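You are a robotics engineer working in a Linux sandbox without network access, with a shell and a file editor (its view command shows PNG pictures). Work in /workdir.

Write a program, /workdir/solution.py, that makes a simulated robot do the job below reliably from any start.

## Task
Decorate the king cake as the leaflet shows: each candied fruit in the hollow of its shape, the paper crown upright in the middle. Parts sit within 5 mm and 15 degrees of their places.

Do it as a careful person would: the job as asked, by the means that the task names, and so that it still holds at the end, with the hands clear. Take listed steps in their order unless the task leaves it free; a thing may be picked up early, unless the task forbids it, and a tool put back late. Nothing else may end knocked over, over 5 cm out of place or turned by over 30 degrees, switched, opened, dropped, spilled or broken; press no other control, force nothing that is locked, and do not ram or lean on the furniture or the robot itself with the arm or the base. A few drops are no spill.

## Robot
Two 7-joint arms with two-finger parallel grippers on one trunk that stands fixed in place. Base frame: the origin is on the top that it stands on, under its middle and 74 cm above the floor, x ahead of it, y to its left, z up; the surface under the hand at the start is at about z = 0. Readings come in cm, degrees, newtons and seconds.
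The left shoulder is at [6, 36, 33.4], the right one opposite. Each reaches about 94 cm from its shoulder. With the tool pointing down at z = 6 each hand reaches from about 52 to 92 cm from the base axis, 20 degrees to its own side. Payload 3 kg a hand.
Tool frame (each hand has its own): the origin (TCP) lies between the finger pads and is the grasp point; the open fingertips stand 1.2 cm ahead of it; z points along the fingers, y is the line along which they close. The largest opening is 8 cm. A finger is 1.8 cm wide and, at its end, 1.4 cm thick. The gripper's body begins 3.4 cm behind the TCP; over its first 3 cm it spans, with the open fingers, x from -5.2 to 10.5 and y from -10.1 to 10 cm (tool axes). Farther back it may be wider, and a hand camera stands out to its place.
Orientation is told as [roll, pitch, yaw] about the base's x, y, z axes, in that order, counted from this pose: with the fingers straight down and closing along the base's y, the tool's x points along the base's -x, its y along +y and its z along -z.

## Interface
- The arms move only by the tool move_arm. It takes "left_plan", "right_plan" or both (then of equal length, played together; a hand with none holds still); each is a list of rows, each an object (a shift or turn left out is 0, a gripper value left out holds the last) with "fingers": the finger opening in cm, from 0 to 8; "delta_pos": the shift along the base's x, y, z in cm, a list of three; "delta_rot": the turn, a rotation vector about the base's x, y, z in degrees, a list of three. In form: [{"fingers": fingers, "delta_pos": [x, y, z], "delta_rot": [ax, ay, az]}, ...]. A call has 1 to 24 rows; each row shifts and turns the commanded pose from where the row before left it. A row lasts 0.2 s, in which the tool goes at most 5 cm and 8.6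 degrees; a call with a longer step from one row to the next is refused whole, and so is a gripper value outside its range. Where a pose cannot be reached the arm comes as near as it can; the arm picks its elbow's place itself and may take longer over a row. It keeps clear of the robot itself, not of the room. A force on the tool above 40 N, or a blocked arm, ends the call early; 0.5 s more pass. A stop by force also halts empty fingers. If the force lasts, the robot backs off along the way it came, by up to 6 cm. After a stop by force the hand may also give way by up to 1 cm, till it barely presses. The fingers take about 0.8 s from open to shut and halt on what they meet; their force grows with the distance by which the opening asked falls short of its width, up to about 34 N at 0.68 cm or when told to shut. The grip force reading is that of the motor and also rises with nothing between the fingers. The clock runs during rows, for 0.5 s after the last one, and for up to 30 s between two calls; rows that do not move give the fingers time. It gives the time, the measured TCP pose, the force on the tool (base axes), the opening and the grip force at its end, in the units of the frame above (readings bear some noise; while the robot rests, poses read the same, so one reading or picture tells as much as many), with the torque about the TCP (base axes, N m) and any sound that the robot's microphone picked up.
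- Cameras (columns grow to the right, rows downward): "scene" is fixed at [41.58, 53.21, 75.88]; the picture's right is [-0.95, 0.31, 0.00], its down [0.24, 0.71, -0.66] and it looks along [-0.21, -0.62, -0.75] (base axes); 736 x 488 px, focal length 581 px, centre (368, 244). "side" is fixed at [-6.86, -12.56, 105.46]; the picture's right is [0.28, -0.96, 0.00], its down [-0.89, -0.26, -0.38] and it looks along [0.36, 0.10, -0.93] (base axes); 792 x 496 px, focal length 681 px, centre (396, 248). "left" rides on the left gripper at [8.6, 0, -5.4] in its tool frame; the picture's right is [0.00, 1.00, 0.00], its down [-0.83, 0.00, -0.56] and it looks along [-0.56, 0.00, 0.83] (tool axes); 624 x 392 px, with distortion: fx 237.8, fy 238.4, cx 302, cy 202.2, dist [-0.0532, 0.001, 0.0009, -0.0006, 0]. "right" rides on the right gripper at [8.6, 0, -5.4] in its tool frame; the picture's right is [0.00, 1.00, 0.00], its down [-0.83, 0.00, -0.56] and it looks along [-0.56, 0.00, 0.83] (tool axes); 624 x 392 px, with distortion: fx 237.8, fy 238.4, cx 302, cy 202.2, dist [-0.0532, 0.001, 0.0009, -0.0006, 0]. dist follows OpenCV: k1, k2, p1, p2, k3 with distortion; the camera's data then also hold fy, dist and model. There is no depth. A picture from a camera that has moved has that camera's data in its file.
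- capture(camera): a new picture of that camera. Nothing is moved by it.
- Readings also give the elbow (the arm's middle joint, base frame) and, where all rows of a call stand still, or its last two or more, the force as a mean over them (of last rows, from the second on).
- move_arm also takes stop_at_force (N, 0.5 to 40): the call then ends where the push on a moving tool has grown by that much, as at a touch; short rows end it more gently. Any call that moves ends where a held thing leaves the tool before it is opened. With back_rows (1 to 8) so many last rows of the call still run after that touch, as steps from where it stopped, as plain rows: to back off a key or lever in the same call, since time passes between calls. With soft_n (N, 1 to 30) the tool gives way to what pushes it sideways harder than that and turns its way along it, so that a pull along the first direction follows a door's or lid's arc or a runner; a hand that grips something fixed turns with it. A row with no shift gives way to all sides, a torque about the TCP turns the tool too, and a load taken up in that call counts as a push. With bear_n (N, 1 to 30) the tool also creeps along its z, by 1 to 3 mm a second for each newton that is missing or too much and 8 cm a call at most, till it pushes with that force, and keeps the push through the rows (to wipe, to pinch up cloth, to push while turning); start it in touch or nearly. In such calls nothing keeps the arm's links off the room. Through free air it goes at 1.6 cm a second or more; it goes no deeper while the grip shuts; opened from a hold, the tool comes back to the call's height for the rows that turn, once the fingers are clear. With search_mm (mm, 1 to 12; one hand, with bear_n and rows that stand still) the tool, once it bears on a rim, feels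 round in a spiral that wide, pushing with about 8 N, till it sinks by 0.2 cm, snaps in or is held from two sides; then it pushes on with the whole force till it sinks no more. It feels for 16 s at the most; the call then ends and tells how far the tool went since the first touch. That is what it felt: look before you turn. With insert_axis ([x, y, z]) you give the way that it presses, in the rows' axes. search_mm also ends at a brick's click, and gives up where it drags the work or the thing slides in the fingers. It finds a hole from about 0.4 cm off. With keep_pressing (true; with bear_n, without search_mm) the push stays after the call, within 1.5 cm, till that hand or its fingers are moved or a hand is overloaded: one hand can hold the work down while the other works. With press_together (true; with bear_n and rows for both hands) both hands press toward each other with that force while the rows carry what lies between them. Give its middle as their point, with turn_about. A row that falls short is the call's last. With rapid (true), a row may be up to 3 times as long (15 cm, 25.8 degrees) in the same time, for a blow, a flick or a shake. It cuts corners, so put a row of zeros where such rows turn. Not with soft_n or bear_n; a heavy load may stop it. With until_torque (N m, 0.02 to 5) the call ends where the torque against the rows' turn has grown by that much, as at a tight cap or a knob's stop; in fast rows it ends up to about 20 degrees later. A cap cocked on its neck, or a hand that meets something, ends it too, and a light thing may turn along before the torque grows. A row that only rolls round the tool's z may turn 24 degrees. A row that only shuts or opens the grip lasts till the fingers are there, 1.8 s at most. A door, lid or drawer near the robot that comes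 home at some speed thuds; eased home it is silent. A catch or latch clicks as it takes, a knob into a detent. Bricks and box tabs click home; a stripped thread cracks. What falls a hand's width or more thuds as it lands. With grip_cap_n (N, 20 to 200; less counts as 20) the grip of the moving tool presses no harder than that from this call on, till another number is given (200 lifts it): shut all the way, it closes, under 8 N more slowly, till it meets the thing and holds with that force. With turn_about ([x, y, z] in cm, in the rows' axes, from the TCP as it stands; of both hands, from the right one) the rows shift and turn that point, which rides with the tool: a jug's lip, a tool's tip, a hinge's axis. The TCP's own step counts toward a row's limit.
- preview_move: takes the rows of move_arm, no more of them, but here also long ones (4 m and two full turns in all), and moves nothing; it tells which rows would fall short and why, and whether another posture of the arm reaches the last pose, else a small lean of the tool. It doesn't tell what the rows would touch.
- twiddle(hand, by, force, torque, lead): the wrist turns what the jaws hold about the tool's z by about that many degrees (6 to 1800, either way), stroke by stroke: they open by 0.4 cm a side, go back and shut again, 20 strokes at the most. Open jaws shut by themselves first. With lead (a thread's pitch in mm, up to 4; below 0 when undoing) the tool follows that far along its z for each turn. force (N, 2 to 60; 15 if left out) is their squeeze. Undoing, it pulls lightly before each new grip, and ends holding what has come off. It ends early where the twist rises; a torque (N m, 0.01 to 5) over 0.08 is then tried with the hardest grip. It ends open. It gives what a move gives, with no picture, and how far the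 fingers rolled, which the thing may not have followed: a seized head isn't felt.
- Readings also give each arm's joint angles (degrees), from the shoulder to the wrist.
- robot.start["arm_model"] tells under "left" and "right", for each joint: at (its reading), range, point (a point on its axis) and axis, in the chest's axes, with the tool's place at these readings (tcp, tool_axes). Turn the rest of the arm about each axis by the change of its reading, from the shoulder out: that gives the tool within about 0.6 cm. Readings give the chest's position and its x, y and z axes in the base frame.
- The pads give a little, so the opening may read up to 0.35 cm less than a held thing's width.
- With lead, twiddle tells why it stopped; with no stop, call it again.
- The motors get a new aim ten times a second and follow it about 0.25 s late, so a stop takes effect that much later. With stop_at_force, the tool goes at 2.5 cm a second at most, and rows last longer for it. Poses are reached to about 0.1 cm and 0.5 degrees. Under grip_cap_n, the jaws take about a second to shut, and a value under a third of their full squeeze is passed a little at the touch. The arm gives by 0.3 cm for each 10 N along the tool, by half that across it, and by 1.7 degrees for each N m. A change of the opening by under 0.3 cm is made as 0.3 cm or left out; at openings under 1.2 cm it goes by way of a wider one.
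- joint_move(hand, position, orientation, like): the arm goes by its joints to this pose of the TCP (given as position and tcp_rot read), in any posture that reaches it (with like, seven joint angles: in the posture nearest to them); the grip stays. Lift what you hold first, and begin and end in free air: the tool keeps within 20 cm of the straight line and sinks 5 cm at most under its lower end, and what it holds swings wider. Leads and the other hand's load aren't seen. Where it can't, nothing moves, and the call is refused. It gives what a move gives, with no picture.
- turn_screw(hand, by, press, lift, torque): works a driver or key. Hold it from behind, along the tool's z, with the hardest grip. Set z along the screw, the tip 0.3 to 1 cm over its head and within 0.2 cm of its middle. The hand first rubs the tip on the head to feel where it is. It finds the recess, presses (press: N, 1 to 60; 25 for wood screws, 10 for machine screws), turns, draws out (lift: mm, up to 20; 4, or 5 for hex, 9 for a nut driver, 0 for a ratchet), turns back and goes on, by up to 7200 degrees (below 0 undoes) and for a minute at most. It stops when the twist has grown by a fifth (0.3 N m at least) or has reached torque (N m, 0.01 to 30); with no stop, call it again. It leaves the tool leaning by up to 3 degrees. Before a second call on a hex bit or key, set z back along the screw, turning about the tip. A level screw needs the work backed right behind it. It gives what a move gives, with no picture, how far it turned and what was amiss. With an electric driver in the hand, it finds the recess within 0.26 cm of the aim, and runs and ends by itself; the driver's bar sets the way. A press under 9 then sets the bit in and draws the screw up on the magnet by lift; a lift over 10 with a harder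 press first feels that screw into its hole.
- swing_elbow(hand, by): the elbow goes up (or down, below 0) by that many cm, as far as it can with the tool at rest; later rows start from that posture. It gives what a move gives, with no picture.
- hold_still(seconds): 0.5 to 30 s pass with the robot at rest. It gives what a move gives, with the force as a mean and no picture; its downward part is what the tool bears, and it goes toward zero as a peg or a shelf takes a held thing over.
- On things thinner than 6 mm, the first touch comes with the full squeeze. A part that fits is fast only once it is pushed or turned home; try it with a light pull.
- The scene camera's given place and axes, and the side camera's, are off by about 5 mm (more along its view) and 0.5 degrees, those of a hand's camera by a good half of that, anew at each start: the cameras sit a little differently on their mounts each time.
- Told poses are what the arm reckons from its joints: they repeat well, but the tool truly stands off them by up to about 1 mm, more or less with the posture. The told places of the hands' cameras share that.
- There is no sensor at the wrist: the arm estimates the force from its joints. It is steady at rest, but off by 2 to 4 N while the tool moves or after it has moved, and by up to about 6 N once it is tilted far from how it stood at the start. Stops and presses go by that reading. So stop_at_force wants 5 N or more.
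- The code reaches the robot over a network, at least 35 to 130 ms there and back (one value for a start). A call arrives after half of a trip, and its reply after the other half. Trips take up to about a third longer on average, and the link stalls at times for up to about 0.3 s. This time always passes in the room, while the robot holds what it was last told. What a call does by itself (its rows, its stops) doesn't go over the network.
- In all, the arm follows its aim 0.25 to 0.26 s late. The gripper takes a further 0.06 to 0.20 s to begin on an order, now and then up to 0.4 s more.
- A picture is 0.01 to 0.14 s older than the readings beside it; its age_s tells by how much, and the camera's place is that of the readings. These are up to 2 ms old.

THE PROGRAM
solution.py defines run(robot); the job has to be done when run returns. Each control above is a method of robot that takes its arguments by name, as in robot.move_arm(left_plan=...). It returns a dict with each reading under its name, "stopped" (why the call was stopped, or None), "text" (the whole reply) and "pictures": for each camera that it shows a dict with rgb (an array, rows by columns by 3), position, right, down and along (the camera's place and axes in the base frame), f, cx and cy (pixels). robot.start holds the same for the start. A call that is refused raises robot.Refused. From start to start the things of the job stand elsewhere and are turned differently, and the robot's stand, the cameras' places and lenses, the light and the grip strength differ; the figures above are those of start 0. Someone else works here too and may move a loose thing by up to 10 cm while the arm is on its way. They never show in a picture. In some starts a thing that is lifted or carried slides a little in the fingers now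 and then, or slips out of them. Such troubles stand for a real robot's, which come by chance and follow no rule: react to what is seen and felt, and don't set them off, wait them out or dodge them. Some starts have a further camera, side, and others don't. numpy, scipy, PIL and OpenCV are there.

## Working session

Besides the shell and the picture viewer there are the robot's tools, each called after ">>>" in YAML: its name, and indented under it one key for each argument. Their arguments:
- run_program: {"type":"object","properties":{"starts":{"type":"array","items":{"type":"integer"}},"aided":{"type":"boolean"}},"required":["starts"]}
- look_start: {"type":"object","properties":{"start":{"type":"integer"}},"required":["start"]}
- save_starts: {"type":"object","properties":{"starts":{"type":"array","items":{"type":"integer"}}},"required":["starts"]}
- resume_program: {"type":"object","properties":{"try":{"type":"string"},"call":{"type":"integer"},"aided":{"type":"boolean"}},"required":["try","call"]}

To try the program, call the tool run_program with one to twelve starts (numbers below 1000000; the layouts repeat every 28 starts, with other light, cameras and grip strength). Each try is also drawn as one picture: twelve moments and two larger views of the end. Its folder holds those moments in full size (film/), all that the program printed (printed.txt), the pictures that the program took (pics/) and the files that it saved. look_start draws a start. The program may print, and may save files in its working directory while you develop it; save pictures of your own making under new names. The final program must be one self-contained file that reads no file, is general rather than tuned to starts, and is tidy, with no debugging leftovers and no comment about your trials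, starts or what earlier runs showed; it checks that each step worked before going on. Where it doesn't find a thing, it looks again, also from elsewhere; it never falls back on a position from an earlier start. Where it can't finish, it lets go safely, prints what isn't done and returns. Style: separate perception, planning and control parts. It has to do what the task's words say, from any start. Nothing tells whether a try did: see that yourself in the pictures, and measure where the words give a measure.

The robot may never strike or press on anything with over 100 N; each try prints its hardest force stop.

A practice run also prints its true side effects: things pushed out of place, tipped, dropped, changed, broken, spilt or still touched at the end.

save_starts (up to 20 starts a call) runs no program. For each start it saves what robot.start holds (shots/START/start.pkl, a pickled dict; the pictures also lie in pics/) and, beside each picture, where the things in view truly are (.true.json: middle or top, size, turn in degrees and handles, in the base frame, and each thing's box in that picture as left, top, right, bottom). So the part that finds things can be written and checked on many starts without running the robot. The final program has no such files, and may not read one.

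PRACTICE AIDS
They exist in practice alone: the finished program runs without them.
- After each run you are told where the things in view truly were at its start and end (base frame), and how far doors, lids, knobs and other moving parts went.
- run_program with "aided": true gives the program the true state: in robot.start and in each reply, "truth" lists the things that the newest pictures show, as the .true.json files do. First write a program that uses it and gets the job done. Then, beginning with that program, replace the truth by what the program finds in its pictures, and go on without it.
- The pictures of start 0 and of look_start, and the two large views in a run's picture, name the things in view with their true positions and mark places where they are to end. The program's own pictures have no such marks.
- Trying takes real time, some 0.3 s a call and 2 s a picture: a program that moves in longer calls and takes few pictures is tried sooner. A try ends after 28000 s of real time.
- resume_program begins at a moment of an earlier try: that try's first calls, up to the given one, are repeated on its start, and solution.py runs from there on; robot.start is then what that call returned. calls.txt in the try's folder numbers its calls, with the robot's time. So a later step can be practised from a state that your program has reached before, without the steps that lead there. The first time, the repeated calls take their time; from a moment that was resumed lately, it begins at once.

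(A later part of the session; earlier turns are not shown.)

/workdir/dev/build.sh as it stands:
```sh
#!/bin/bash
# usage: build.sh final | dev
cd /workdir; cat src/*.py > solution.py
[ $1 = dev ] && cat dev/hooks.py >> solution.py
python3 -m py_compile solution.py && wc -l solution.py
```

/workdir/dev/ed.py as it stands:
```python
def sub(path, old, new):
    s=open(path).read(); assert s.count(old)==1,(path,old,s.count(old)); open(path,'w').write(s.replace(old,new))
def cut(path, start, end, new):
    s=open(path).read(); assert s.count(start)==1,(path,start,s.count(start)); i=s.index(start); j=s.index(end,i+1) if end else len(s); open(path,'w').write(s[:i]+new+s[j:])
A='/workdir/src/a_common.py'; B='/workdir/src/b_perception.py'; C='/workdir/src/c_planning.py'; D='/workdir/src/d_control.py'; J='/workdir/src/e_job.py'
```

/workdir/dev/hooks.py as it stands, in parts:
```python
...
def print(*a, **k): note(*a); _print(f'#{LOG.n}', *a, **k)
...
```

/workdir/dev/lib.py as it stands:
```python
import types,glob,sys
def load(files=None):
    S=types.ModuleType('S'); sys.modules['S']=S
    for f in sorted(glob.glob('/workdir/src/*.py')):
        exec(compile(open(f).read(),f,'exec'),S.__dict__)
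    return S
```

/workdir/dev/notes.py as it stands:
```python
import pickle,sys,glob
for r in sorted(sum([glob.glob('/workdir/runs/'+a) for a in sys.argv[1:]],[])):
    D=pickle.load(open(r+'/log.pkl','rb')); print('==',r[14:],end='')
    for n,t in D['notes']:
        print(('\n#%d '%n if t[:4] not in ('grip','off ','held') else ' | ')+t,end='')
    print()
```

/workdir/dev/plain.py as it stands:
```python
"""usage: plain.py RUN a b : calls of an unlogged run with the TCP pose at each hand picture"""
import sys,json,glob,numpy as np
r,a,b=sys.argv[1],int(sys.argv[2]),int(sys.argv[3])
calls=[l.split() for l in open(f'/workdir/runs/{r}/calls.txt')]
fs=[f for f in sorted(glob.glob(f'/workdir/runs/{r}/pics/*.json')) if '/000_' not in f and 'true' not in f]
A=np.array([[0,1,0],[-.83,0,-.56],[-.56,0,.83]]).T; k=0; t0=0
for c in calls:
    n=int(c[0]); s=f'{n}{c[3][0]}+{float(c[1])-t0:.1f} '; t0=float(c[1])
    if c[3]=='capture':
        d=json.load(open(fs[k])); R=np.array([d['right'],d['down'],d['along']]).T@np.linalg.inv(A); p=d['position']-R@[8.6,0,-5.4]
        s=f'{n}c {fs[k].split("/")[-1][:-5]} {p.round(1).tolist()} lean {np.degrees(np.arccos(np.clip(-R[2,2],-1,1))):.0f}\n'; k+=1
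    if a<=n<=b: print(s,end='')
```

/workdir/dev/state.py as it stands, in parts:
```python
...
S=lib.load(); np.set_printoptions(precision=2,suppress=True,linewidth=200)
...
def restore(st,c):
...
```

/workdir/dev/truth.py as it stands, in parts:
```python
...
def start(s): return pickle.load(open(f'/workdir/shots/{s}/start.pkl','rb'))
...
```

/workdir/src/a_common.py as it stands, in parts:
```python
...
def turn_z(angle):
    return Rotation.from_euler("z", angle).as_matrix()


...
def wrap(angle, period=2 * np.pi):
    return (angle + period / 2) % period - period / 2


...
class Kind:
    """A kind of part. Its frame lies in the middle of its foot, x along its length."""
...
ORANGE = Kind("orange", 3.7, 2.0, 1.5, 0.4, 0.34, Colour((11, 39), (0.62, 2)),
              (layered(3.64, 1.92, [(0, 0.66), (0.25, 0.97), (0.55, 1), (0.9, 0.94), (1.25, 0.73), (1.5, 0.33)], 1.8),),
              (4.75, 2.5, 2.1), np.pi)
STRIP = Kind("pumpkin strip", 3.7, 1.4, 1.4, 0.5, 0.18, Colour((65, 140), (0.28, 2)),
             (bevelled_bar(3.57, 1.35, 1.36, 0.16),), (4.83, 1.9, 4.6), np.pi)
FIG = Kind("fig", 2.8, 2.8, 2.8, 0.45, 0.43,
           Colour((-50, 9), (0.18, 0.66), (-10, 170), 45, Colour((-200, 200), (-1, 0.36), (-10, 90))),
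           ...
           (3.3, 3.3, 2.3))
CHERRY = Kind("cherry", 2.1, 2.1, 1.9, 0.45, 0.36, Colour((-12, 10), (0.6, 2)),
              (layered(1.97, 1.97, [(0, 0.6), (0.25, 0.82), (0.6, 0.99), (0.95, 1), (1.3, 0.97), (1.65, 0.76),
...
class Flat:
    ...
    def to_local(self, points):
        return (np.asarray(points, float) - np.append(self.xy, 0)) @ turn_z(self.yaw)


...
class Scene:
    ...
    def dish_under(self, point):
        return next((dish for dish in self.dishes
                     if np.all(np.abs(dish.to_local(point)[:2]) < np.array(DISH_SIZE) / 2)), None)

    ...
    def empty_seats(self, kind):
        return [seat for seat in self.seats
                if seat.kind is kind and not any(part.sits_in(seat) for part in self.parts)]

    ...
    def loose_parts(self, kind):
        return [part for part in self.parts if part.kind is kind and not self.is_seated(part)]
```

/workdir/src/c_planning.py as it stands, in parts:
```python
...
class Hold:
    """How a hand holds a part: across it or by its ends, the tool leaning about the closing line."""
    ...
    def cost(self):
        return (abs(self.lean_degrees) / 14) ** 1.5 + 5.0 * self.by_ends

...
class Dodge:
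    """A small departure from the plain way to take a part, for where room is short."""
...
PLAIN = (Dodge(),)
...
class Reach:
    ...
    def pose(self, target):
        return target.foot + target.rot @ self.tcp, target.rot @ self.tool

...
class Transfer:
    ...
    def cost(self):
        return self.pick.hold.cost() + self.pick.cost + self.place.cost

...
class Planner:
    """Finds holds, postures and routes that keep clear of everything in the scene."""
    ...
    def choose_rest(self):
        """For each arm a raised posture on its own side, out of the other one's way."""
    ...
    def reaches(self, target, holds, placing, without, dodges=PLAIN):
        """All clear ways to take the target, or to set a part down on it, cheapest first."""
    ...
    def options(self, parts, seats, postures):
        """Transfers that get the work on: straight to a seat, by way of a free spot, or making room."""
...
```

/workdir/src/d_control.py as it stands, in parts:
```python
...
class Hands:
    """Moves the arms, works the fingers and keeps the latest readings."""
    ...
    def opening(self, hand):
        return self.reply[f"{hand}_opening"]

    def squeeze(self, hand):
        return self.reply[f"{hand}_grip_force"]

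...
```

>>> resume_program:
  try: "038_start213"
  call: 152

```text
start 213: the program ran to its end; ended at 1048 s after 649 calls; force stops 0; side effects: none; picture: runs/043_start213/film.png
truly, at the start (base frame, cm): candied orange middle [16.8, 24.7, 1.2], turned 22.0 degrees; candied cherry middle [29.6, -30.6, 1.4], turned -14.0 degrees; candied pumpkin strip middle [23.1, 18.7, 1.1], turned 13.0 degrees; candied fig middle [41.1, -24.2, 1.8], turned -24.0 degrees; candied orange middle [35.3, -30.7, 1.2], turned 21.0 degrees; candied cherry middle [27.9, 25.7, 1.4], turned 24.0 degrees; candied pumpkin strip middle [29.4, -23.9, 1.1], turned 24.0 degrees; candied fig middle [16.8, 18.3, 1.8], turned -11.0 degrees; candied orange middle [28.6, 19.0, 1.2], turned -11.0 degrees; candied cherry middle [22.4, 25.0, 1.4], turned 3.0 degrees; candied pumpkin strip middle [41.2, -30.6, 1.1], turned -22.0 degrees; candied fig middle [35.4, -23.9, 1.8], turned 17.0 degrees; paper crown middle [49.6, -41.7, 2.0], turned -176.0 degrees; leaflet middle [62.0, 1.4, 13.3], turned -88.0 degrees; fruit dish middle [35.2, -27.3, 0.6], turned -89.0 degrees; king cake middle [33.7, -3.0, 2.8], turned -90.0 degrees
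truly, at the end (base frame, cm): candied orange middle [37.8, -10.1, 5.6], turned 128.0 degrees; candied cherry middle [29.6, -30.6, 1.4], turned -14.0 degrees; candied pumpkin strip middle [23.1, 18.7, 1.1], turned 13.0 degrees; candied fig middle [41.1, -24.2, 1.8], turned -24.0 degrees; candied orange middle [37.9, 4.1, 5.6], turned 62.0 degrees; candied cherry middle [27.9, 25.7, 1.4], turned 24.0 degrees; candied pumpkin strip middle [29.4, -23.9, 1.1], turned 24.0 degrees; candied fig middle [38.5, 27.0, 1.4], turned 19.0 degrees; candied orange middle [25.6, -3.0, 5.6], turned 1.0 degrees; candied cherry middle [22.4, 25.0, 1.4], turned 3.0 degrees; candied pumpkin strip middle [41.0, -30.5, 1.1], turned -23.0 degrees; candied fig middle [35.4, -23.9, 1.8], turned 17.0 degrees; paper crown middle [49.6, -41.7, 2.0], turned -176.0 degrees; fruit dish middle [35.2, -27.3, 0.6], turned -89.0 degrees; king cake middle [33.7, -3.0, 2.8], turned -90.0 degrees; cinnamon shaker middle [34.7, 50.5, 4.1], turned -90.0 degrees
```

```bash
cd /workdir && cat runs/043_start213/out.txt; dev/build.sh final
```

```text
plain    1.39 .H.H.H.H o 1.44 F 3.2 dt 1.0
2call .5 1.39 .H.H.H.H o 1.44 F 2.6 dt 1.0
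2call.33 1.39 .H.H.H.H o 1.44 F 2.5 dt 1.3
2call .2 1.39 ........ o 1.55 F 0.0 dt 0.8
2rows .5 1.39 ..H.H..H o 1.44 F 3.1 dt 1.2
ramp .3  1.39 ..H..H.H o 1.44 F 3.0 dt 1.7
shaky    1.39 ..H..H.. o 1.44 F 3.1 dt 1.6
shakyrmp 1.39 .H.H.... o 1.55 F 0.2 dt 3.2
plain    1.36 ........ o 1.44 F 3.7 dt 1.0
2call .5 1.36 ........ o 1.44 F 3.5 dt 1.0
2call.33 1.36 ........ o 1.44 F 3.5 dt 1.3
2call .2 1.36 ........ o 1.52 F 0.0 dt 0.8
2rows .5 1.36 ........ o 1.44 F 3.5 dt 1.2
ramp .3  1.36 bHHb.... o 1.44 F 3.4 dt 1.4
shaky    1.36 ........ o 1.44 F 3.8 dt 1.6
shakyrmp 1.36 ........ o 1.44 F 3.5 dt 3.2
plain    1.33 ...b.... o 1.44 F 7.2 dt 1.7
2call .5 1.33 ....b... o 1.44 F 7.2 dt 1.7
2call.33 1.33 .....b.. o 1.44 F 7.2 dt 1.3
2call .2 1.33 ........ o 1.44 F 7.2 dt 1.3
2rows .5 1.33 bbbbb... o 1.44 F 7.3 dt 1.3
ramp .3  1.33 ..bbbbbb o 1.44 F 7.4 dt 1.6
shaky    1.33 ........ o 1.44 F 7.2 dt 1.9
shakyrmp 1.33 ........ o 1.44 F 7.1 dt 3.2
2038 solution.py
```

```bash
cd /workdir && dev/build.sh dev && cat >> solution.py <<'E'

_ASKS = {FIG: itertools.cycle([2.29, 2.21, 2.12]), CHERRY: itertools.cycle([1.66, 1.58, 1.50])}
_plain_grip = Hands.grip_gently
def _grip(self, hand, kind, span):
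    if kind in _ASKS:
        ask = next(_ASKS[kind]); _plain_grip(self, hand, replace(kind, bite=span - ask), span)
        print(kind.name, self.pose(hand)[0][:2], 'ask', ask, 'o', self.opening(hand), 'F', self.squeeze(hand))
    else: _plain_grip(self, hand, kind, span)
Hands.grip_gently = _grip
E
python3 -m py_compile solution.py
```

```text
2101 solution.py
```

>>> run_program:
  starts: [213,87]

```text
start 213: the program ran to its end; ended at 449 s after 317 calls; force stops 0; side effects: rei fig2 broken; picture: runs/044_start213/film.png
truly, at the start (base frame, cm): candied orange middle [16.8, 24.7, 1.2], turned 22.0 degrees; candied cherry middle [29.6, -30.6, 1.4], turned -14.0 degrees; candied pumpkin strip middle [23.1, 18.7, 1.1], turned 13.0 degrees; candied fig middle [41.1, -24.2, 1.8], turned -24.0 degrees; candied orange middle [35.3, -30.7, 1.2], turned 21.0 degrees; candied cherry middle [27.9, 25.7, 1.4], turned 24.0 degrees; candied pumpkin strip middle [29.4, -23.9, 1.1], turned 24.0 degrees; candied fig middle [16.8, 18.3, 1.8], turned -11.0 degrees; candied orange middle [28.6, 19.0, 1.2], turned -11.0 degrees; candied cherry middle [22.4, 25.0, 1.4], turned 3.0 degrees; candied pumpkin strip middle [41.2, -30.6, 1.1], turned -22.0 degrees; candied fig middle [35.4, -23.9, 1.8], turned 17.0 degrees; paper crown middle [49.6, -41.7, 2.0], turned -176.0 degrees; leaflet middle [62.0, 1.4, 13.3], turned -88.0 degrees; fruit dish middle [35.2, -27.3, 0.6], turned -89.0 degrees; king cake middle [33.7, -3.0, 2.8], turned -90.0 degrees
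truly, at the end (base frame, cm): candied orange middle [37.8, -10.2, 5.6], turned -62.0 degrees; candied cherry middle [26.6, -7.0, 5.8], turned 0.0 degrees; candied pumpkin strip middle [29.6, 4.1, 5.6], turned -60.0 degrees; candied fig middle [33.7, -11.3, 6.2], turned 6.0 degrees; candied orange middle [37.8, 4.0, 5.6], turned 59.0 degrees; candied cherry middle [40.8, -7.1, 5.8], turned -29.0 degrees; candied pumpkin strip middle [29.6, -10.1, 5.6], turned 60.0 degrees; candied fig middle [26.6, 1.1, 6.2], turned -26.0 degrees; candied orange middle [25.5, -3.0, 5.6], turned 1.0 degrees; candied cherry middle [33.7, 5.2, 5.8], turned -43.0 degrees; candied pumpkin strip middle [41.9, -3.1, 5.6], turned 0.0 degrees; candied fig middle [40.8, 1.2, 6.2], turned 47.0 degrees; paper crown middle [33.8, -3.0, 2.4], turned -120.0 degrees; cinnamon shaker middle [34.7, 50.5, 4.1], turned -90.0 degrees; leaflet middle [57.1, 74.0, 13.3], turned -90.0 degrees; silver sieve middle [34.2, 60.0, 1.2], turned -90.0 degrees
#77 Trying again: the left hand did not get there: it fell short.
#184 fig [ 41.19 -24.14] ask 2.29 o 2.48 F 11.1
#204 fig [ 35.46 -23.91] ask 2.21 o 2.33 F 10.2
#222 fig [16.99 18.29] ask 2.12 o 2.29 F 13.8
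#234 examined fig True 0.13 0.0
#241 cherry [ 29.53 -30.54] ask 1.66 o 1.85 F 11.1
#262 cherry [27.96 25.66] ask 1.58 o 1.78 F 12.5
#280 cherry [22.5  24.95] ask 1.5 o 1.7 F 12.0
#317 The cake is decorated.
#317 pics 116 cpu 67 sim 448.9

start 87: the program ran to its end; ended at 462 s after 324 calls; force stops 0; side effects: rei cherry3 broken; picture: runs/044_start87/film.png
truly, at the start (base frame, cm): candied orange middle [19.8, 30.1, 1.2], turned 38.0 degrees; candied cherry middle [28.1, -26.6, 1.4], turned -11.0 degrees; candied pumpkin strip middle [27.5, 26.0, 1.1], turned 29.0 degrees; candied fig middle [39.2, -19.5, 1.8], turned -20.0 degrees; candied orange middle [33.8, -26.3, 1.2], turned 25.0 degrees; candied cherry middle [30.3, 34.1, 1.4], turned 40.0 degrees; candied pumpkin strip middle [27.5, -19.9, 1.1], turned 27.0 degrees; candied fig middle [21.6, 23.9, 1.8], turned 5.0 degrees; candied orange middle [32.7, 27.8, 1.2], turned 5.0 degrees; candied cherry middle [25.2, 31.9, 1.4], turned 19.0 degrees; candied pumpkin strip middle [39.7, -26.0, 1.1], turned -19.0 degrees; candied fig middle [33.5, -19.6, 1.8], turned 21.0 degrees; paper crown middle [9.2, -14.8, 2.0], turned -113.0 degrees; leaflet middle [61.4, -7.6, 13.3], turned -88.0 degrees; fruit dish middle [26.2, 29.0, 0.6], turned -70.0 degrees; cinnamon shaker middle [34.7, 55.5, 4.1], turned -90.0 degrees
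truly, at the end (base frame, cm): candied orange middle [25.6, 1.9, 5.6], turned 178.0 degrees; candied cherry middle [40.9, -2.1, 5.8], turned 18.0 degrees; candied pumpkin strip middle [29.5, 9.2, 5.6], turned -59.0 degrees; candied fig middle [26.6, 6.0, 6.2], turned 10.0 degrees; candied orange middle [37.8, 9.1, 5.6], turned 59.0 degrees; candied cherry middle [33.6, 10.2, 5.8], turned 13.0 degrees; candied pumpkin strip middle [29.7, -5.2, 5.6], turned 60.0 degrees; candied fig middle [40.7, 6.1, 6.2], turned 20.0 degrees; candied orange middle [37.9, -5.1, 5.6], turned -61.0 degrees; candied cherry middle [26.6, -2.2, 5.8], turned -10.0 degrees; candied pumpkin strip middle [42.0, 2.0, 5.6], turned 0.0 degrees; candied fig middle [33.8, -6.2, 6.2], turned 21.0 degrees; paper crown middle [33.7, 1.9, 2.4], turned -120.0 degrees; cinnamon shaker middle [34.7, 55.5, 4.1], turned -90.0 degrees; leaflet middle [57.1, 79.0, 13.3], turned -90.0 degrees; silver sieve middle [34.2, 65.0, 1.2], turned -90.0 degrees
#79 fig [21.88 23.89] ask 2.29 o 2.4 F 9.9
#113 examined orange True 37.16 1.05
#196 fig [ 33.52 -19.57] ask 2.21 o 2.4 F 12.4
#214 fig [43.87 21.97] ask 2.12 o 2.31 F 13.6
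#233 fig [ 39.22 -19.5 ] ask 2.29 o 2.43 F 7.7
#252 cherry [ 28.15 -26.56] ask 1.66 o 1.86 F 15.8
#270 cherry [30.41 34.07] ask 1.58 o 1.74 F 11.7
#288 cherry [25.49 31.88] ask 1.5 o 1.65 F 10.8
#324 The cake is decorated.
#324 pics 123 cpu 73 sim 461.5
```

```bash
cd /workdir && cat > solution.py <<'E'
import time
def run(robot):
    h=min(('left','right'),key=lambda h:robot.start[h+'_position'][2]); f=open('out.txt','w')
    r=robot.capture(camera=h); print('capture',[k for k in r if k!='pictures'],r['text'][:300],file=f)
    r=robot.preview_move(**{h+'_plan':[{'delta_pos':[0,0,0.1]}]}); print('preview',list(r),r['text'][:300],file=f)
    t0=robot.hold_still(seconds=0.5)['time_s']
    r=robot.move_arm(**{h+'_plan':[{'fingers':1.22,'delta_pos':[0,0,0.02]}]}); print(r['text'],r['time_s']-t0,file=f)
E
```

```text
(no output)
```

>>> resume_program:
  try: "038_start213"
  call: 152

```text
start 213: the program ran to its end; ended at 264 s after 4 calls; force stops 0; side effects: rei strip3 is still touched; picture: runs/045_start213/film.png
truly, at the start (base frame, cm): candied orange middle [16.8, 24.7, 1.2], turned 22.0 degrees; candied cherry middle [29.6, -30.6, 1.4], turned -14.0 degrees; candied pumpkin strip middle [23.1, 18.7, 1.1], turned 13.0 degrees; candied fig middle [41.1, -24.2, 1.8], turned -24.0 degrees; candied orange middle [35.3, -30.7, 1.2], turned 21.0 degrees; candied cherry middle [27.9, 25.7, 1.4], turned 24.0 degrees; candied pumpkin strip middle [29.4, -23.9, 1.1], turned 24.0 degrees; candied fig middle [16.8, 18.3, 1.8], turned -11.0 degrees; candied orange middle [28.6, 19.0, 1.2], turned -11.0 degrees; candied cherry middle [22.4, 25.0, 1.4], turned 3.0 degrees; candied pumpkin strip middle [41.2, -30.6, 1.1], turned -22.0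 degrees; candied fig middle [35.4, -23.9, 1.8], turned 17.0 degrees; paper crown middle [49.6, -41.7, 2.0], turned -176.0 degrees; leaflet middle [62.0, 1.4, 13.3], turned -88.0 degrees; fruit dish middle [35.2, -27.3, 0.6], turned -89.0 degrees; king cake middle [33.7, -3.0, 2.8], turned -90.0 degrees
truly, at the end (base frame, cm): candied orange middle [37.8, -10.1, 5.6], turned 128.0 degrees; candied cherry middle [29.6, -30.6, 1.4], turned -14.0 degrees; candied pumpkin strip middle [23.1, 18.7, 1.1], turned 13.0 degrees; candied fig middle [41.1, -24.2, 1.8], turned -24.0 degrees; candied orange middle [37.9, 4.1, 5.6], turned 62.0 degrees; candied cherry middle [27.9, 25.7, 1.4], turned 24.0 degrees; candied pumpkin strip middle [29.4, -23.9, 1.1], turned 24.0 degrees; candied fig middle [38.5, 27.0, 1.4], turned 19.0 degrees; candied orange middle [25.6, -3.0, 5.6], turned 1.0 degrees; candied cherry middle [22.4, 25.0, 1.4], turned 3.0 degrees; candied pumpkin strip middle [41.2, -30.6, 1.1], turned -22.0 degrees; candied fig middle [35.4, -23.9, 1.8], turned 17.0 degrees; paper crown middle [49.6, -41.7, 2.0], turned -176.0 degrees; fruit dish middle [35.2, -27.3, 0.6], turned -89.0 degrees; king cake middle [33.7, -3.0, 2.8], turned -90.0 degrees; cinnamon shaker middle [34.7, 50.5, 4.1], turned -90.0 degrees
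```

```bash
cd /workdir && cat runs/045_start213/out.txt | cut -c1-700; dev/build.sh final
```

```text
capture ['stopped', 'text', 'taken'] taken
preview ['stopped', 'text', 'every row is in reach', 'pictures'] every row is in reach
time_s: 264.1
left_position: [47.32, 51.04, 36.0]
left_tcp_rot: [0.3, 0.0, -70.2]
left_ft_force: [-0.1, 0.2, -0.5]
left_moment: [-0.09, -0.05, 0.12]
left_opening: 4.22
left_grip_force: 0.1
left_joint angles: [-19.2, -20.1, -0.8, 135.8, -0.3, 64.0, -90.0]
left_elbow: [3.0, 35.1, 65.9]
right_position: [41.19, -30.62, 2.11]
right_tcp_rot: [-0.1, -0.1, -22.6]
right_ft_force: [-2.2, -0.3, 1.1]
right_moment: [-0.1, -0.32, 0.09]
right_opening: 1.41
right_grip_force: 13.2
right_joint angles: [14.4, 17.9, -2.0, 160.3, 14.9, 1.8, 20.2]
right_elbow: [23.1, -31.91, 60.91]
right joints allow a turn about the tool's z of: [140.0, -290.0]
chest position: [-0.0, -0.01, 33.41]
chest axes: [[1.0, 0.0, 0.0], [0.0, 1.0, 0.0], [0.0, 0.0, 1.0]] 1.2000000000000455
2038 solution.py
```

```bash
cd /workdir && cat dev/showlog.py | head -30; python3 dev/showlog.py 044_start213 56 84 | cut -c1-260
```

```text
import pickle,sys,numpy as np
L=pickle.load(open(f'runs/{sys.argv[1]}/log.pkl','rb'))['log']; a,b=int(sys.argv[2]),int(sys.argv[3])
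for e in L:
    if not a<=e['n']<=b: continue
    kw=e['kw']; h=kw.get('hand') or kw.get('camera') or ('left' if 'left_plan' in kw else 'right')
    st='/'.join(x for x in e['stack'] if x not in('run','call','f','do_step','picture'))[-42:]
    if 'refused' in e: print(e['n'],e['name'],st,'REFUSED',np.round(kw.get('position',0),1),np.round(kw.get('orientation',0)),np.round(kw.get('like',0)),e['refused'][:60]); continue
    r=e['read']
    if e['name']=='capture': print(e['n'],'cap',h,st); continue
    print(e['n'],e['name'][:5],h[0],st,r['time_s'],r[h+'_position'],r[h+'_tcp_rot'],'F',r[h+'_ft_force'],'o',r[h+'_opening'],r[h+'_grip_force'],[round(x) for x in r[h+'_joint angles']],r['stopped'] or '', [l for l in r['text'].split('\n') if 'sound' in l or 'heard' in l] or '')
56 cap left decorate/carry_out/pick_up/sight/look
57 move_ l corate/carry_out/pick_up/move/arrive/drive 98.4 [28.56, 19.01, 2.14] [0.0, -20.0, 168.0] F [-0.8, -0.9, -1.0] o 3.26 0.0 [39, 14, -2, 162, 22, 25, -176]  
58 cap left decorate/carry_out/pick_up/look
59 move_ l /carry_out/pick_up/grip_gently/set_fingers 100.3 [28.55, 19.01, 2.15] [0.0, -20.0, 168.0] F [-0.9, -0.9, -1.0] o 1.81 11.0 [39, 14, -2, 162, 22, 25, -176]  
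60 move_ l corate/carry_out/pick_up/move/arrive/drive 101.9 [28.57, 19.0, 10.6] [0.0, -20.0, 168.0] F [0.5, 0.7, -0.5] o 1.81 11.2 [39, -6, -5, 165, 10, 41, -167]  
61 cap left decorate/carry_out/pick_up/look
62 joint l er/set_down/travel/swing/joint_move/arrive 103.6 [25.49, -3.02, 10.7] [0.3, -20.0, 179.9] F [-0.3, -1.1, 0.4] o 1.81 11.5 [55, 11, 4, 142, 26, 41, -142]  
63 cap left e/carry_out/deliver/set_down/aim_load/look
64 move_ l rry_out/deliver/set_down/move/arrive/drive 105.4 [25.54, -3.04, 8.36] [0.2, -19.9, 179.9] F [-2.5, 0.0, -0.4] o 1.81 11.2 [55, 15, 5, 141, 27, 38, -144]  
65 cap left e/carry_out/deliver/set_down/aim_load/look
66 move_ l rry_out/deliver/set_down/move/arrive/drive 106.8 [25.54, -3.08, 7.21] [0.3, -19.9, 179.9] F [0.0, 0.4, -0.6] o 1.81 10.3 [55, 17, 5, 141, 28, 36, -145]  
67 move_ l ate/carry_out/deliver/set_down/set_fingers 107.8 [25.54, -3.0, 7.19] [0.3, -19.9, 179.9] F [0.4, -0.2, 0.6] o 2.63 0.0 [55, 16, 5, 141, 28, 36, -145]  
68 move_ l rry_out/deliver/set_down/move/arrive/drive 109.0 [25.52, -2.97, 11.72] [0.2, -19.9, 179.9] F [0.3, -1.0, -1.8] o 2.63 0.0 [54, 9, 5, 142, 25, 42, -142]  
69 cap left decorate/carry_out/deliver/set_down/look
70 move_ l decorate/carry_out/pick_up/set_fingers 118.1 [25.55, -3.0, 11.75] [0.2, -19.9, 179.9] F [-0.3, -0.7, -0.6] o 5.03 0.1 [54, 10, 5, 142, 25, 42, -142]  
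71 joint l out/pick_up/travel/swing/joint_move/arrive 120.4 [19.72, 9.64, 17.58] [-54.4, -14.7, -135.2] F [0.5, -0.4, -1.1] o 5.03 0.1 [15, 9, 37, 139, 11, 87, -94]  
72 joint l out/pick_up/travel/swing/joint_move/arrive 122.3 [22.24, 18.58, 12.38] [-69.9, 27.1, -149.7] F [-2.6, -0.7, 0.2] o 5.03 0.1 [-1, 36, 54, 137, -28, 102, -44]  
73 joint_move out/pick_up/travel/swing/joint_move/arrive REFUSED [16.9 24.7 10.6] [ -0.  30. -50.] [-74.  89.  85. 171. -72. 108.  52.] it found no way there; nothing moved
74 joint l ck_up/travel/swing/swing/joint_move/arrive 124.3 [16.67, 27.1, 8.81] [-52.5, 46.1, -124.9] F [0.4, -0.1, 0.9] o 5.03 0.0 [-36, 60, 69, 154, -49, 102, 2]  
75 joint_move ck_up/travel/swing/swing/joint_move/arrive REFUSED [16.9 24.7 10.6] [ -0.  30. -50.] [-74.  89.  85. 171. -72. 108.  52.] it found no way there; nothing moved
76 joint_move travel/swing/swing/swing/joint_move/arrive REFUSED [15.2 26.7  9. ] [-24.  46. -90.] [-55.  74.  77. 163. -60. 105.  27.] it found no way there; nothing moved
77 move_ l travel/swing/swing/swing/move/arrive/drive 125.6 [16.25, 26.93, 8.88] [-45.1, 46.8, -115.7] F [-0.9, 1.1, -1.4] o 5.03 0.1 [-40, 58, 72, 157, -49, 99, 6]  
78 move_ l decorate/recover/rise/move/arrive/drive 126.4 [16.26, 27.04, 9.07] [-45.2, 46.9, -115.8] F [-0.6, 1.0, -0.5] o 5.03 0.0 [-40, 58, 72, 157, -49, 99, 6]  
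79 move_ l decorate/carry_out/pick_up/set_fingers 135.1 [16.26, 27.03, 9.06] [-45.2, 47.0, -115.8] F [-0.6, 0.9, -0.5] o 3.4 0.0 [-40, 58, 72, 157, -49, 99, 6]  
80 joint l out/pick_up/travel/swing/joint_move/arrive 138.2 [37.87, 42.54, 43.45] [79.5, 7.1, 12.3] F [-3.1, -1.1, -0.6] o 3.4 0.0 [36, -22, -10, 143, -60, 118, 37]  
81 joint_move out/pick_up/travel/swing/joint_move/arrive REFUSED [17.  24.9 10.6] [ 0. 42.  4.] [  86.  -72. -101.  171.  -56.   81.   70.] it found no way there; nothing moved
82 joint l ck_up/travel/swing/swing/joint_move/arrive 140.3 [33.67, 45.43, 24.82] [39.5, 9.9, 15.2] F [-0.2, 0.0, 0.9] o 3.4 0.0 [57, -43, -52, 158, -56, 96, 52]  
83 joint_move ck_up/travel/swing/swing/joint_move/arrive REFUSED [17.  24.9 10.6] [ 0. 42.  4.] [  86.  -72. -101.  171.  -56.   81.   70.] it found no way there; nothing moved
84 joint l travel/swing/swing/swing/joint_move/arrive 142.0 [28.29, 37.01, 14.97] [18.9, 22.1, 13.7] F [-0.9, -1.1, -1.6] o 3.4 0.1 [72, -60, -77, 164, -57, 91, 62]  
```

```bash
cd /workdir && cat dev/state.py; echo -----; cat dev/feas.py; echo ----; python3 dev/notes.py '039_start199' | cut -c1-1500; python3 dev/notes.py '044_start213' | cut -c1-1800; python3 dev/notes.py '044_start87' | cut -c1-1500
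```

```text
import sys,time,pickle; sys.path.insert(0,'/workdir/dev')
import lib,data,cv2,numpy as np
from dataclasses import replace
S=lib.load(); np.set_printoptions(precision=2,suppress=True,linewidth=200)
K={'candied orange':S.ORANGE,'candied cherry':S.CHERRY,'candied fig':S.FIG,'candied pumpkin strip':S.STRIP,'paper crown':S.CROWN}
N={k.name:k for k in S.LEAFLET_STEPS}
def tpart(t):
    k=K[t['name']]; return S.Part(k,np.array([*t['centre'][:2],t['foot_top_z'][0]]),S.turn_z(np.radians(t['yaw'])))
_c={}
def run(r):
    if r not in _c:
        st,C=_c[r]=data.run(r); E=S.Perception(S.Scene(),st)
        for c in C[:14]: E.white_balance(c['pic']['rgb'],c['camera'])
        st['casts']=E.casts
    return _c[r]
def restore(st,c):
    s=c['scene']; sc=S.Scene()
    if s['cake']: sc.put_cake(S.Flat(*s['cake']))
    sc.parts=[S.Part(N[n],f.copy(),R.copy(),d) for n,f,R,d in s['parts']]; sc.dishes=[S.Flat(*d) for d in s['dishes']]; sc.leaflets=[S.Flat(*d) for d in s['leaflets']]
    sc.far_edge,sc.right_edge,sc.left_edge=s['edges']; E=S.Perception(sc,st)
    for k,v in s['corr'].items(): E.corrections[k][:]=v
    if 'casts' in s: E.casts.update({k:list(v) for k,v in s['casts'].items()})
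    elif 'casts' in st: E.casts={k:list(v) for k,v in st['casts'].items()}
    E.loads={h:S.Part(N[n],f,R) for h,(n,f,R) in s['loads'].items()}
    return sc,E,(E.view(c['pic'],c['camera'],c['read']) if 'pic' in c else None)
def at(r,n):
    st,C=run(r); c=next(c for c in C if c['n']>=n); return (c,)+restore(st,c)
def image(v,z=1.): return cv2.resize(np.uint8(S.colours(v.logs[0])+.5)[:,:,::-1].copy(),None,fx=z,fy=z,interpolation=cv2.INTER_CUBIC)
def dots(im,v,P,z=1.,col=(255,255,0)):
    for u in v.project(P): cv2.circle(im,tuple(np.int32((u+.5)*z)),1,col,-1)
def crop(v,point,outlines=(),text='',half=75,z=2,gain=1):
    im=cv2.convertScaleAbs(image(v,z),alpha=gain)
    for o,col in zip(outlines,[(255,255,0),(255,0,255),(0,255,0)]*9): dots(im,v,o,z,col)
    im=cv2.getRectSubPix(im,(int(2*half*z),)*2,tuple(np.clip(v.project(point),0,[623,391])*z))
    for i,t in enumerate(text.split('\n')): cv2.putText(im,t,(2,14+15*i),0,.45,(0,255,255))
    return im
def sheet(ims,cols=4,path='/workdir/dev/t.png'):
    ims=list(ims); cols=min(cols,len(ims))
    while len(ims)%cols: ims.append(ims[0]*0)
    cv2.imwrite(path,np.vstack([np.hstack(ims[i:i+cols]) for i in range(0,len(ims),cols)]))
-----
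import sys,time,itertools; sys.path.insert(0,'dev')
import lib,truth,numpy as np
S=lib.load(); np.set_printoptions(precision=1,suppress=True,linewidth=200)
for s in map(int,sys.argv[1:]):
    t0=time.time(); sc=truth.true_scene(S,truth.things(s),truth.CAKE.get(s)); P=S.Planner(truth.start(s),sc)
    P.choose_rest(); out=[]; q=dict(P.rest)
    for k in S.LEAFLET_STEPS:
        while sc.empty_seats(k):
            t=None
            if len(out)>40: break
            for t in P.options(sc.loose_parts(k),sc.empty_seats(k),q):
                h=t.pick.hold; o=S.other_hand(h.hand)
                r0=P.route(h.hand,q[h.hand],t.pick.posture,P.rest[o],S.hand_points(t.pick.opening))
                rt=r0 and P.route(h.hand,t.pick.posture,t.place.posture,P.rest[o],S.hand_points(t.pick.opening,h.load(t.part,t.pick.pose(t.part))))
                if rt: break
                out.append('x')
            if t is None: out.append('NONE'); break
            if t.seat not in sc.seats: out.append('SPOT-'+t.part.kind.name[:3])
            if not P.route(o,q[o],P.rest[o],q[h.hand],S.hand_points(3)): out.append('NOPARK')
            q[o]=P.rest[o]
            out.append(f"{h.hand[0]}{h.lean_degrees:+d}{'E' if h.by_ends else ''}:{t.cost:.0f}"+''.join('' if r and len(r)==1 else c+str(len(r) if r else 'X') for c,r in (('a',r0),('/',rt))))
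            out[-1]+='(f%.1f)'%(t.place.tcp[2]-t.pick.tcp[2]) if k is S.CROWN else ''; t.part.foot=t.seat.foot; t.part.rot=t.seat.rot; q[h.hand]=t.place.posture
        out.append('|')
    print(s,' '.join(out),'%.0fs'%(time.time()-t0),flush=True)
----
== 039_start199
#32 cake [33.72  1.97] 0.1 dishes 2 leaflet 1 edges [ 39.28 -59.97  52.03] parts 13 ['left', 'right']
#32 orange r+10 c4 [ 33.86 -26.24]
#40 Trying again: the orange is not where it was.
#40 orange r+0 c6 [ 36.4  -22.16] | grip 1.84 10.9N | off [0.06 0.15 0.  ] 5
#58 orange l+20 c4 [32.67 27.84] | grip 1.84 8.8N | off [0.   0.07 0.  ] 2
#77 fig>spot l+42 c6 [21.6  23.97] | grip 2.56 9.1N | off [0.04 0.05 0.  ] 0
#95 orange>spot l+42E c20 [19.83 30.17]
#109 Trying again: the fingers met nothing.
#110 orange>spot l+42E c20 [19.87 30.11]
#112 Trying again: there is no room for the fingers at the orange.
#113 orange>spot l+42 c41 [19.3  30.39] | grip 1.84 10.7N | off [-0.04  0.04  0.  ] 2
#132 orange r+20 c6 [ 33.69 -38.  ] | grip 1.84 9.3N | off [0.05 0.03 0.  ] 4
#153 pumpki r+0 c1 [ 39.7  -25.98] | grip 1.4 9.9N | off [-0.03  0.06  0.  ] 0
#171 pumpki l+10 c2 [ 27.53 -19.78] | grip 1.4 10.2N | off [-0.03  0.03  0.  ] 0
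#191 pumpki l+30 c6 [27.5  26.05] | grip 1.4 10.2N | off [ 0.   -0.06  0.  ] 0
#209 fig l+0 c1 [ 33.6  -19.49] | grip 2.56 8.6N | off [-0.09 -0.18  0.  ] 0
#227 fig l+0 c1 [43.76 22.02] | grip 2.56 9.2N | off [-0.03  0.06  0.  ] 0
#245 fig r+0 c1 [ 39.19 -19.49] | grip 2.56 12.0N | off [-0.09 -0.13  0.  ] 0
#264 cherry l-10 c2 [ 28.12 -26.57] | grip 1.92 10.3N | off [ 0.06 -0.03  0.  ] 0
#283 cherry l+30 c5 [30.35 34.18] | grip 1.92 7.6N | off [0.03 0.07 0.  ] 0
#301 cherry l+42 c7 [25.17 31.9 ] | grip 1.92 9.6N | off [0.   0.04 0.  ] 0
#323 paper  r+30 c15 [  9.1  -14.68] | grip 5.36 4.2N | off [-0.04 -0.04  0.  ] 0
#345 The cake is decorated.
#345 pics 129 cpu 93 sim 465.9
== 044_start213
#31 cake [33.71 -3.02] -0.0 dishes 2 leaflet 1 edges [ 39.29 -59.98  48.02] parts 12 ['left', 'right']
#31 orange r+20 c5 [ 35.38 -30.68] | grip 1.81 12.6N | off [0.02 0.11 0.  ] 0
#49 orange l-20 c4 [28.5  19.06] | grip 1.81 11.0N | off [-0.08  0.09  0.  ] 4
#69 orange>spot l+30E c46 [16.78 24.84]
#77 Trying again: the left hand did not get there: it fell short.
#78 orange>spot l+42 c46 [16.78 24.84] | grip 1.85 13.1N | held [0.09 0.   0.13] | off [-0.09  0.01 -0.  ] 2
#102 orange l+0 c2 [38.62 26.99] | grip 1.85 11.5N | off [ 0.   -0.03  0.  ] 0
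#120 pumpki l+30 c6 [23.03 18.76] | grip 1.41 13.5N | off [ 0.03 -0.06  0.  ] 0
#138 pumpki l-10 c3 [ 29.47 -23.84] | grip 1.41 13.8N | off [-0.03 -0.01  0.  ] 0
#156 pumpki r+0 c1 [ 41.15 -30.72] | grip 1.41 13.7N | off [0.   0.03 0.  ] 0
#176 fig r+0 c1 [ 41.17 -24.21] | grip 2.48 11.1N
#184 fig [ 41.19 -24.14] ask 2.29 o 2.48 F 11.1 | off [-0.09 -0.15  0.  ] 0
#194 fig l+10 c2 [ 35.49 -23.78] | grip 2.33 10.2N
#204 fig [ 35.46 -23.91] ask 2.21 o 2.33 F 10.2 | off [0.06 0.14 0.  ] 0
#214 fig l+30 c7 [16.8  18.37] | grip 2.29 13.8N
#222 fig [16.99 18.29] ask 2.12 o 2.29 F 13.8 | held None | held None | held None
#234 examined fig True 0.13 0.0 | off [-0.12  0.07  0.  ] 0
#234 cherry l-20 c4 [ 29.46 -30.55] | grip 1.85 11.1N
#241 cherry [ 29.53 -30.54] ask 1.66 o 1.85 F 11.1 | off [0.   0.02 0.  ] 0
#252 cherry r+20 c5 [27.93 25.79] | grip 1.78 12.5N
#262 cherry [27.96 25.66] ask 1.58 o 1.78 F 12.5 | off [-0.04  0.    0.  ] 0
#272 cherry r+30 c7 [22.4  25.06] | grip 1.7 12.0N
#280 cherry [22.5  24.95] ask 1.5 o 1.7 F 12.0 | off [-0.04  0.04  0.  ] 0
#294 paper  r+0 c7 [ 49.66 -41.71] | grip 5.22 4.8N | off [0.04 0.05 0.  ] 0
#317 The cake is decorated.
#317 pics 116 cpu 67 sim 448.9
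== 044_start87
#32 cake [33.72  2.  ] 0.3 dishes 2 leaflet 1 edges [ 39.28 -60.    52.  ] parts 12 ['left', 'right']
#32 orange r-10 c4 [ 33.89 -26.24] | grip 1.8 15.3N | off [0.   0.03 0.  ] 0
#50 orange l-20 c4 [32.68 27.87] | grip 1.83 14.2N | off [-0.02  0.02  0.  ] 3
#71 fig>spot l+42 c6 [21.65 23.97] | grip 2.4 9.9N
#79 fig [21.88 23.89] ask 2.29 o 2.4 F 9.9 | held None | off [0.05 0.   0.  ] 0
#89 orange>spot l+42E c20 [19.8  30.17] | grip 3.24 1.6N | held [0.23 0.   0.34] | held [-0.12  0.   -0.17]
#113 examined orange True 37.16 1.05 | off [0.01 0.04 0.  ] 29
#113 orange r-10 c4 [ 33.73 -42.96] | grip 1.83 12.4N | off [0.05 0.03 0.  ] 3
#131 pumpki r+0 c1 [ 39.64 -25.98] | grip 1.41 12.2N | off [0.03 0.03 0.  ] 0
#149 pumpki l+10 c2 [ 27.49 -19.79] | grip 1.41 12.8N | off [0.   0.07 0.  ] 0
#170 pumpki l+30 c6 [27.49 26.03] | grip 1.41 12.8N | off [0.   0.07 0.  ] 0
#188 fig l+0 c1 [ 33.54 -19.51] | grip 2.4 12.4N
#196 fig [ 33.52 -19.57] ask 2.21 o 2.4 F 12.4 | off [0.06 0.03 0.  ] 0
#206 fig l+0 c1 [43.77 22.  ] | grip 2.31 13.6N
#214 fig [43.87 21.97] ask 2.12 o 2.31 F 13.6 | off [-0.03  0.    0.  ] 0
#224 fig r+0 c1 [ 39.22 -19.49] | grip 2.43 7.7N
#233 fig [ 39.22 -19.5 ] ask 2.29 o 2.43 F 7.7 | off [ 0.09 -0.23  0.  ] 0
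#243 cherry l-10 c2 [ 28.15 -26.56] | grip 1.86 15.8N
#252 cherry [ 28.15 -26.56] ask 1.66 o 1.86 F 15.8 | off [0.03 0.   0.  ] 0
#262 cherry l+30 c5 [30.3  34.19] | grip 1.74 11.7N
#270 cherry [30.41 34.07] ask 1.58 o 1.74 F 11.7 | off [0. 0. 0.] 0
#280 cherry l+42 c7 [25.16 31.94] | grip 1.65 10.8N
#288 cherry [25.49 31.88] ask 1.5 o 1.65 F 10.8 | off [0. 0. 0.] 0
#302 paper  r+30 c14 [  9.04 -14.64] | grip 5.25 5.3N | off [-0.04 -0.04  0.  ] 0
#324 The cake is decorated.
#324 pics 123 cpu 73 sim 461.5
```

```bash
cd /workdir/dev && cat > /tmp/fm.py <<'E'
import sys,time; sys.path.insert(0,'/workdir/dev')
from state import *
def scene(r,n):
    st,C=data.run(r); c=next(c for c in C if c['n']>=n); sc,E,v=restore(st,c); P=S.Planner(st,sc); P.choose_rest(); return sc,P
def best(P,sc,part,n=1):
    t0=time.time(); out=[]
    for t in P.options([part],sc.empty_seats(part.kind),dict(P.rest)):
        h=t.pick.hold; sk=np.degrees(S.wrap(np.arctan2(t.pick.tool[1,1],t.pick.tool[0,1])-np.pi/2,np.pi))
        out.append(f"{t.part.kind.name[:3]}{'' if t.seat in sc.seats else '>spot'} {h.hand[0]}{h.lean_degrees:+d}{'E'*h.by_ends} sk{sk:.0f} c{t.cost:.0f}/{t.hardest:.0f}")
        if len(out)>=n: break
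    return ' '.join(out) or 'NONE',round(time.time()-t0)
OLD=S.DODGES
NEW=OLD+tuple(S.Dodge(c,sl,0,sg*sk) for c,sl,sk in ((5,1.7,35),(8,2.1,50)) for sg in (1,-1))
for r,n,cases in (('039_start199',76,[(19.8,30.1,38),(18.0,31.2,-49),(18.0,31.2,0),(18.0,31.2,40),(18.0,31.2,90)]),('044_start213',68,[(16.8,24.7,22),(16.8,24.7,70),(16.8,24.7,110),(16.8,24.7,150)])):
    sc,P=scene(r,n); part=min(sc.loose_parts(S.ORANGE),key=lambda p:p.foot[0])
    for x,y,a in cases:
        part.foot=np.array([x,y,.4]); part.rot=S.turn_z(np.radians(a)); s=f'{r} {x,y,a}'
        for D in (OLD,NEW): S.DODGES=D; s+=' | %s (%ds)'%best(P,sc,part)
        print(s,flush=True)
E
OMP_NUM_THREADS=1 python3 /tmp/fm.py
```

```text
Traceback (most recent call last):
  File "/tmp/fm.py", line 18, in <module>
    for D in (OLD,NEW): S.DODGES=D; s+=' | %s (%ds)'%best(P,sc,part)
                                                     ~~~~^^^^^^^^^^^
  File "/tmp/fm.py", line 7, in best
    for t in P.options([part],sc.empty_seats(part.kind),dict(P.rest)):
             ~~~~~~~~~^^^^^^^^^^^^^^^^^^^^^^^^^^^^^^^^^^^^^^^^^^^^^^^
  File "/workdir/src/c_planning.py", line 581, in options
    for option in plan(parts, seats, postures):
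                  ~~~~^^^^^^^^^^^^^^^^^^^^^^^^
  File "/workdir/src/c_planning.py", line 531, in transfers
    found += self.reaches(part, holds, False, part, dodges)
             ~~~~~~~~~~~~^^^^^^^^^^^^^^^^^^^^^^^^^^^^^^^^^^
  File "/workdir/src/c_planning.py", line 487, in reaches
    cost += gap_cost(np.min([self.hand_gaps(solids, position + share * rise, rot, points)
numpy._core._exceptions._UFuncOutputCastingError: Cannot cast ufunc 'add' output from dtype('float64') to dtype('int64') with casting rule 'same_kind'
```

```bash
cd /workdir/dev && sed -i 's/((5,1.7,35),(8,2.1,50))/((5.,1.7,35),(8.,2.1,50))/' /tmp/fm.py && OMP_NUM_THREADS=1 python3 /tmp/fm.py
```

```text
039_start199 (19.8, 30.1, 38) | fig>spot l+42 sk-30 c6/19 (13s) | ora>spot l+42 sk-50 c19/19 (7s)
039_start199 (18.0, 31.2, -49) | NONE (9s) | NONE (11s)
039_start199 (18.0, 31.2, 0) | NONE (9s) | NONE (11s)
039_start199 (18.0, 31.2, 40) | NONE (9s) | NONE (11s)
039_start199 (18.0, 31.2, 90) | NONE (9s) | NONE (10s)
044_start213 (16.8, 24.7, 22) | ora>spot l+30E sk-72 c45/45 (8s) | ora l+42 sk-35 c18/18 (1s)
044_start213 (16.8, 24.7, 70) | ora>spot l+42E sk90 c17/17 (5s) | ora>spot l+42E sk90 c17/17 (7s)
044_start213 (16.8, 24.7, 110) | fig>spot l+30 sk-30 c6/10 (15s) | fig>spot l+30 sk-30 c6/10 (18s)
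044_start213 (16.8, 24.7, 150) | ora l+42 sk0 c11/11 (1s) | ora l+42 sk0 c11/11 (1s)
```

```bash
cd /workdir/dev && cat > /tmp/fm2.py <<'E'
exec(open('/tmp/fm.py').read().split('for r,n,cases')[0])
sc,P=scene('039_start199',76); part=min(sc.loose_parts(S.ORANGE),key=lambda p:p.foot[0])
print([ (d.xy,np.degrees(d.yaw)) for d in sc.dishes]); 
part.foot=np.array([18.0,31.2,.4]); part.rot=S.turn_z(np.radians(-49)); print(sc.dish_under(part.foot).to_local(part.foot))
sc.parts=[part]
holds=[S.Hold(h,l,e) for h in S.HANDS for l in S.LEAN_DEGREES+(50,) for e in (False,True)]
def show(tag):
    R=P.reaches(part,holds,False,part,S.PLAIN+NEW); R.sort(key=lambda r:r.cost+r.hold.cost())
    print(tag,len(R),[f"{r.hold.hand[0]}{r.hold.lean_degrees:+d}{'E'*r.hold.by_ends} sk{np.degrees(S.wrap(np.arctan2(r.tool[1,1],r.tool[0,1])-np.pi/2,np.pi)):.0f} c{r.cost+r.hold.cost():.0f}" for r in R[:4]],flush=True)
show('alone')
D=sc.dishes; rim=S.rim_solids; S.rim_solids=lambda s:[]; show('no rims')
b=S.base_solids; S.base_solids=lambda a:[]; show('no rims, no base'); S.rim_solids=rim; show('no base'); S.base_solids=b
E
OMP_NUM_THREADS=1 python3 /tmp/fm2.py; python3 plain.py 038_start199 85 125 | cut -c1-200
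```

```text
[(array([ 33.42, -22.93]), np.float64(3.0000000000000004)), (array([26.22, 29.07]), np.float64(19.5))]
[-7.04  4.76  0.4 ]
alone 0 []
no rims 16 ['l+50 sk0 c10', 'l+50 sk0 c11', 'l+50 sk18 c12', 'l+50 sk35 c14']
no rims, no base 21 ['l+50 sk0 c10', 'l+50 sk0 c11', 'l+50 sk18 c12', 'l+50 sk35 c14']
no base 0 []
85m+0.9 86m+2.0 87c 106_left [44.0, 22.0, 11.6] lean 42
88m+9.0 89j+2.2 90c 110_left [20.1, 30.0, 10.7] lean 42
91m+1.4 92c 112_left [20.2, 30.0, 5.0] lean 42
93m+2.1 94c 114_left [20.2, 30.0, 2.1] lean 42
95m+1.0 96m+0.7 97h+1.2 98m+1.1 99c 120_left [20.1, 30.1, 10.6] lean 42
100h+1.3 101m+0.9 102j+1.7 103j+2.4 104c 125_left [23.5, 30.0, 17.6] lean 23
105m+19.8 106j+2.4 107j+2.3 108c 130_left [27.5, -19.8, 10.6] lean 10
109m+1.7 110c 132_left [27.6, -19.7, 5.0] lean 10
111m+1.4 112j+2.8 113j+2.9 114j+2.8 115c 138_right [30.5, -18.1, 17.9] lean 23
116m+3.1 117j+1.7 118c 142_right [39.6, -26.0, 10.6] lean 3
119m+1.9 120c 144_right [39.6, -26.0, 4.9] lean 3
121m+2.4 122c 146_right [39.6, -26.0, 2.1] lean 3
123m+1.2 124m+1.5 125c 149_right [39.6, -26.1, 10.6] lean 3
```

```bash
cd /workdir/dev && python3 - <<'E'
from ed import *
sub(A,'FIG = Kind("fig", 2.8, 2.8, 2.8, 0.45, 0.43,','FIG = Kind("fig", 2.8, 2.8, 2.8, 0.45, 0.5,')
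sub(A,'CHERRY = Kind("cherry", 2.1, 2.1, 1.9, 0.45, 0.36,','CHERRY = Kind("cherry", 2.1, 2.1, 1.9, 0.45, 0.42,')
E
cd /workdir && dev/build.sh dev && cat >> solution.py <<'E'

_SKEWS = [(1.7, 35), (2.1, 50), (1.9, 42)]; _count = {ORANGE: 0, STRIP: 0}
_plain_reaches = Planner.reaches
def _reaches(self, target, holds, placing, without, dodges=PLAIN):
    if not placing and target.kind in _count and _count[target.kind] < 3:
        slack, skew = _SKEWS[_count[target.kind]]; slack += 0.4 * (target.kind is STRIP)
        dodges = (Dodge(0.0, slack, 0, skew), Dodge(0.0, slack, 0, -skew)); holds = [h for h in holds if not h.by_ends]
    return _plain_reaches(self, target, holds, placing, without, dodges)
Planner.reaches = _reaches
_plain_grip = Hands.grip_gently
def _grip(self, hand, kind, span):
    if kind in _count: _count[kind] += 1
    _plain_grip(self, hand, kind, span)
Hands.grip_gently = _grip
E
python3 -m py_compile solution.py
```

```text
2101 solution.py
```

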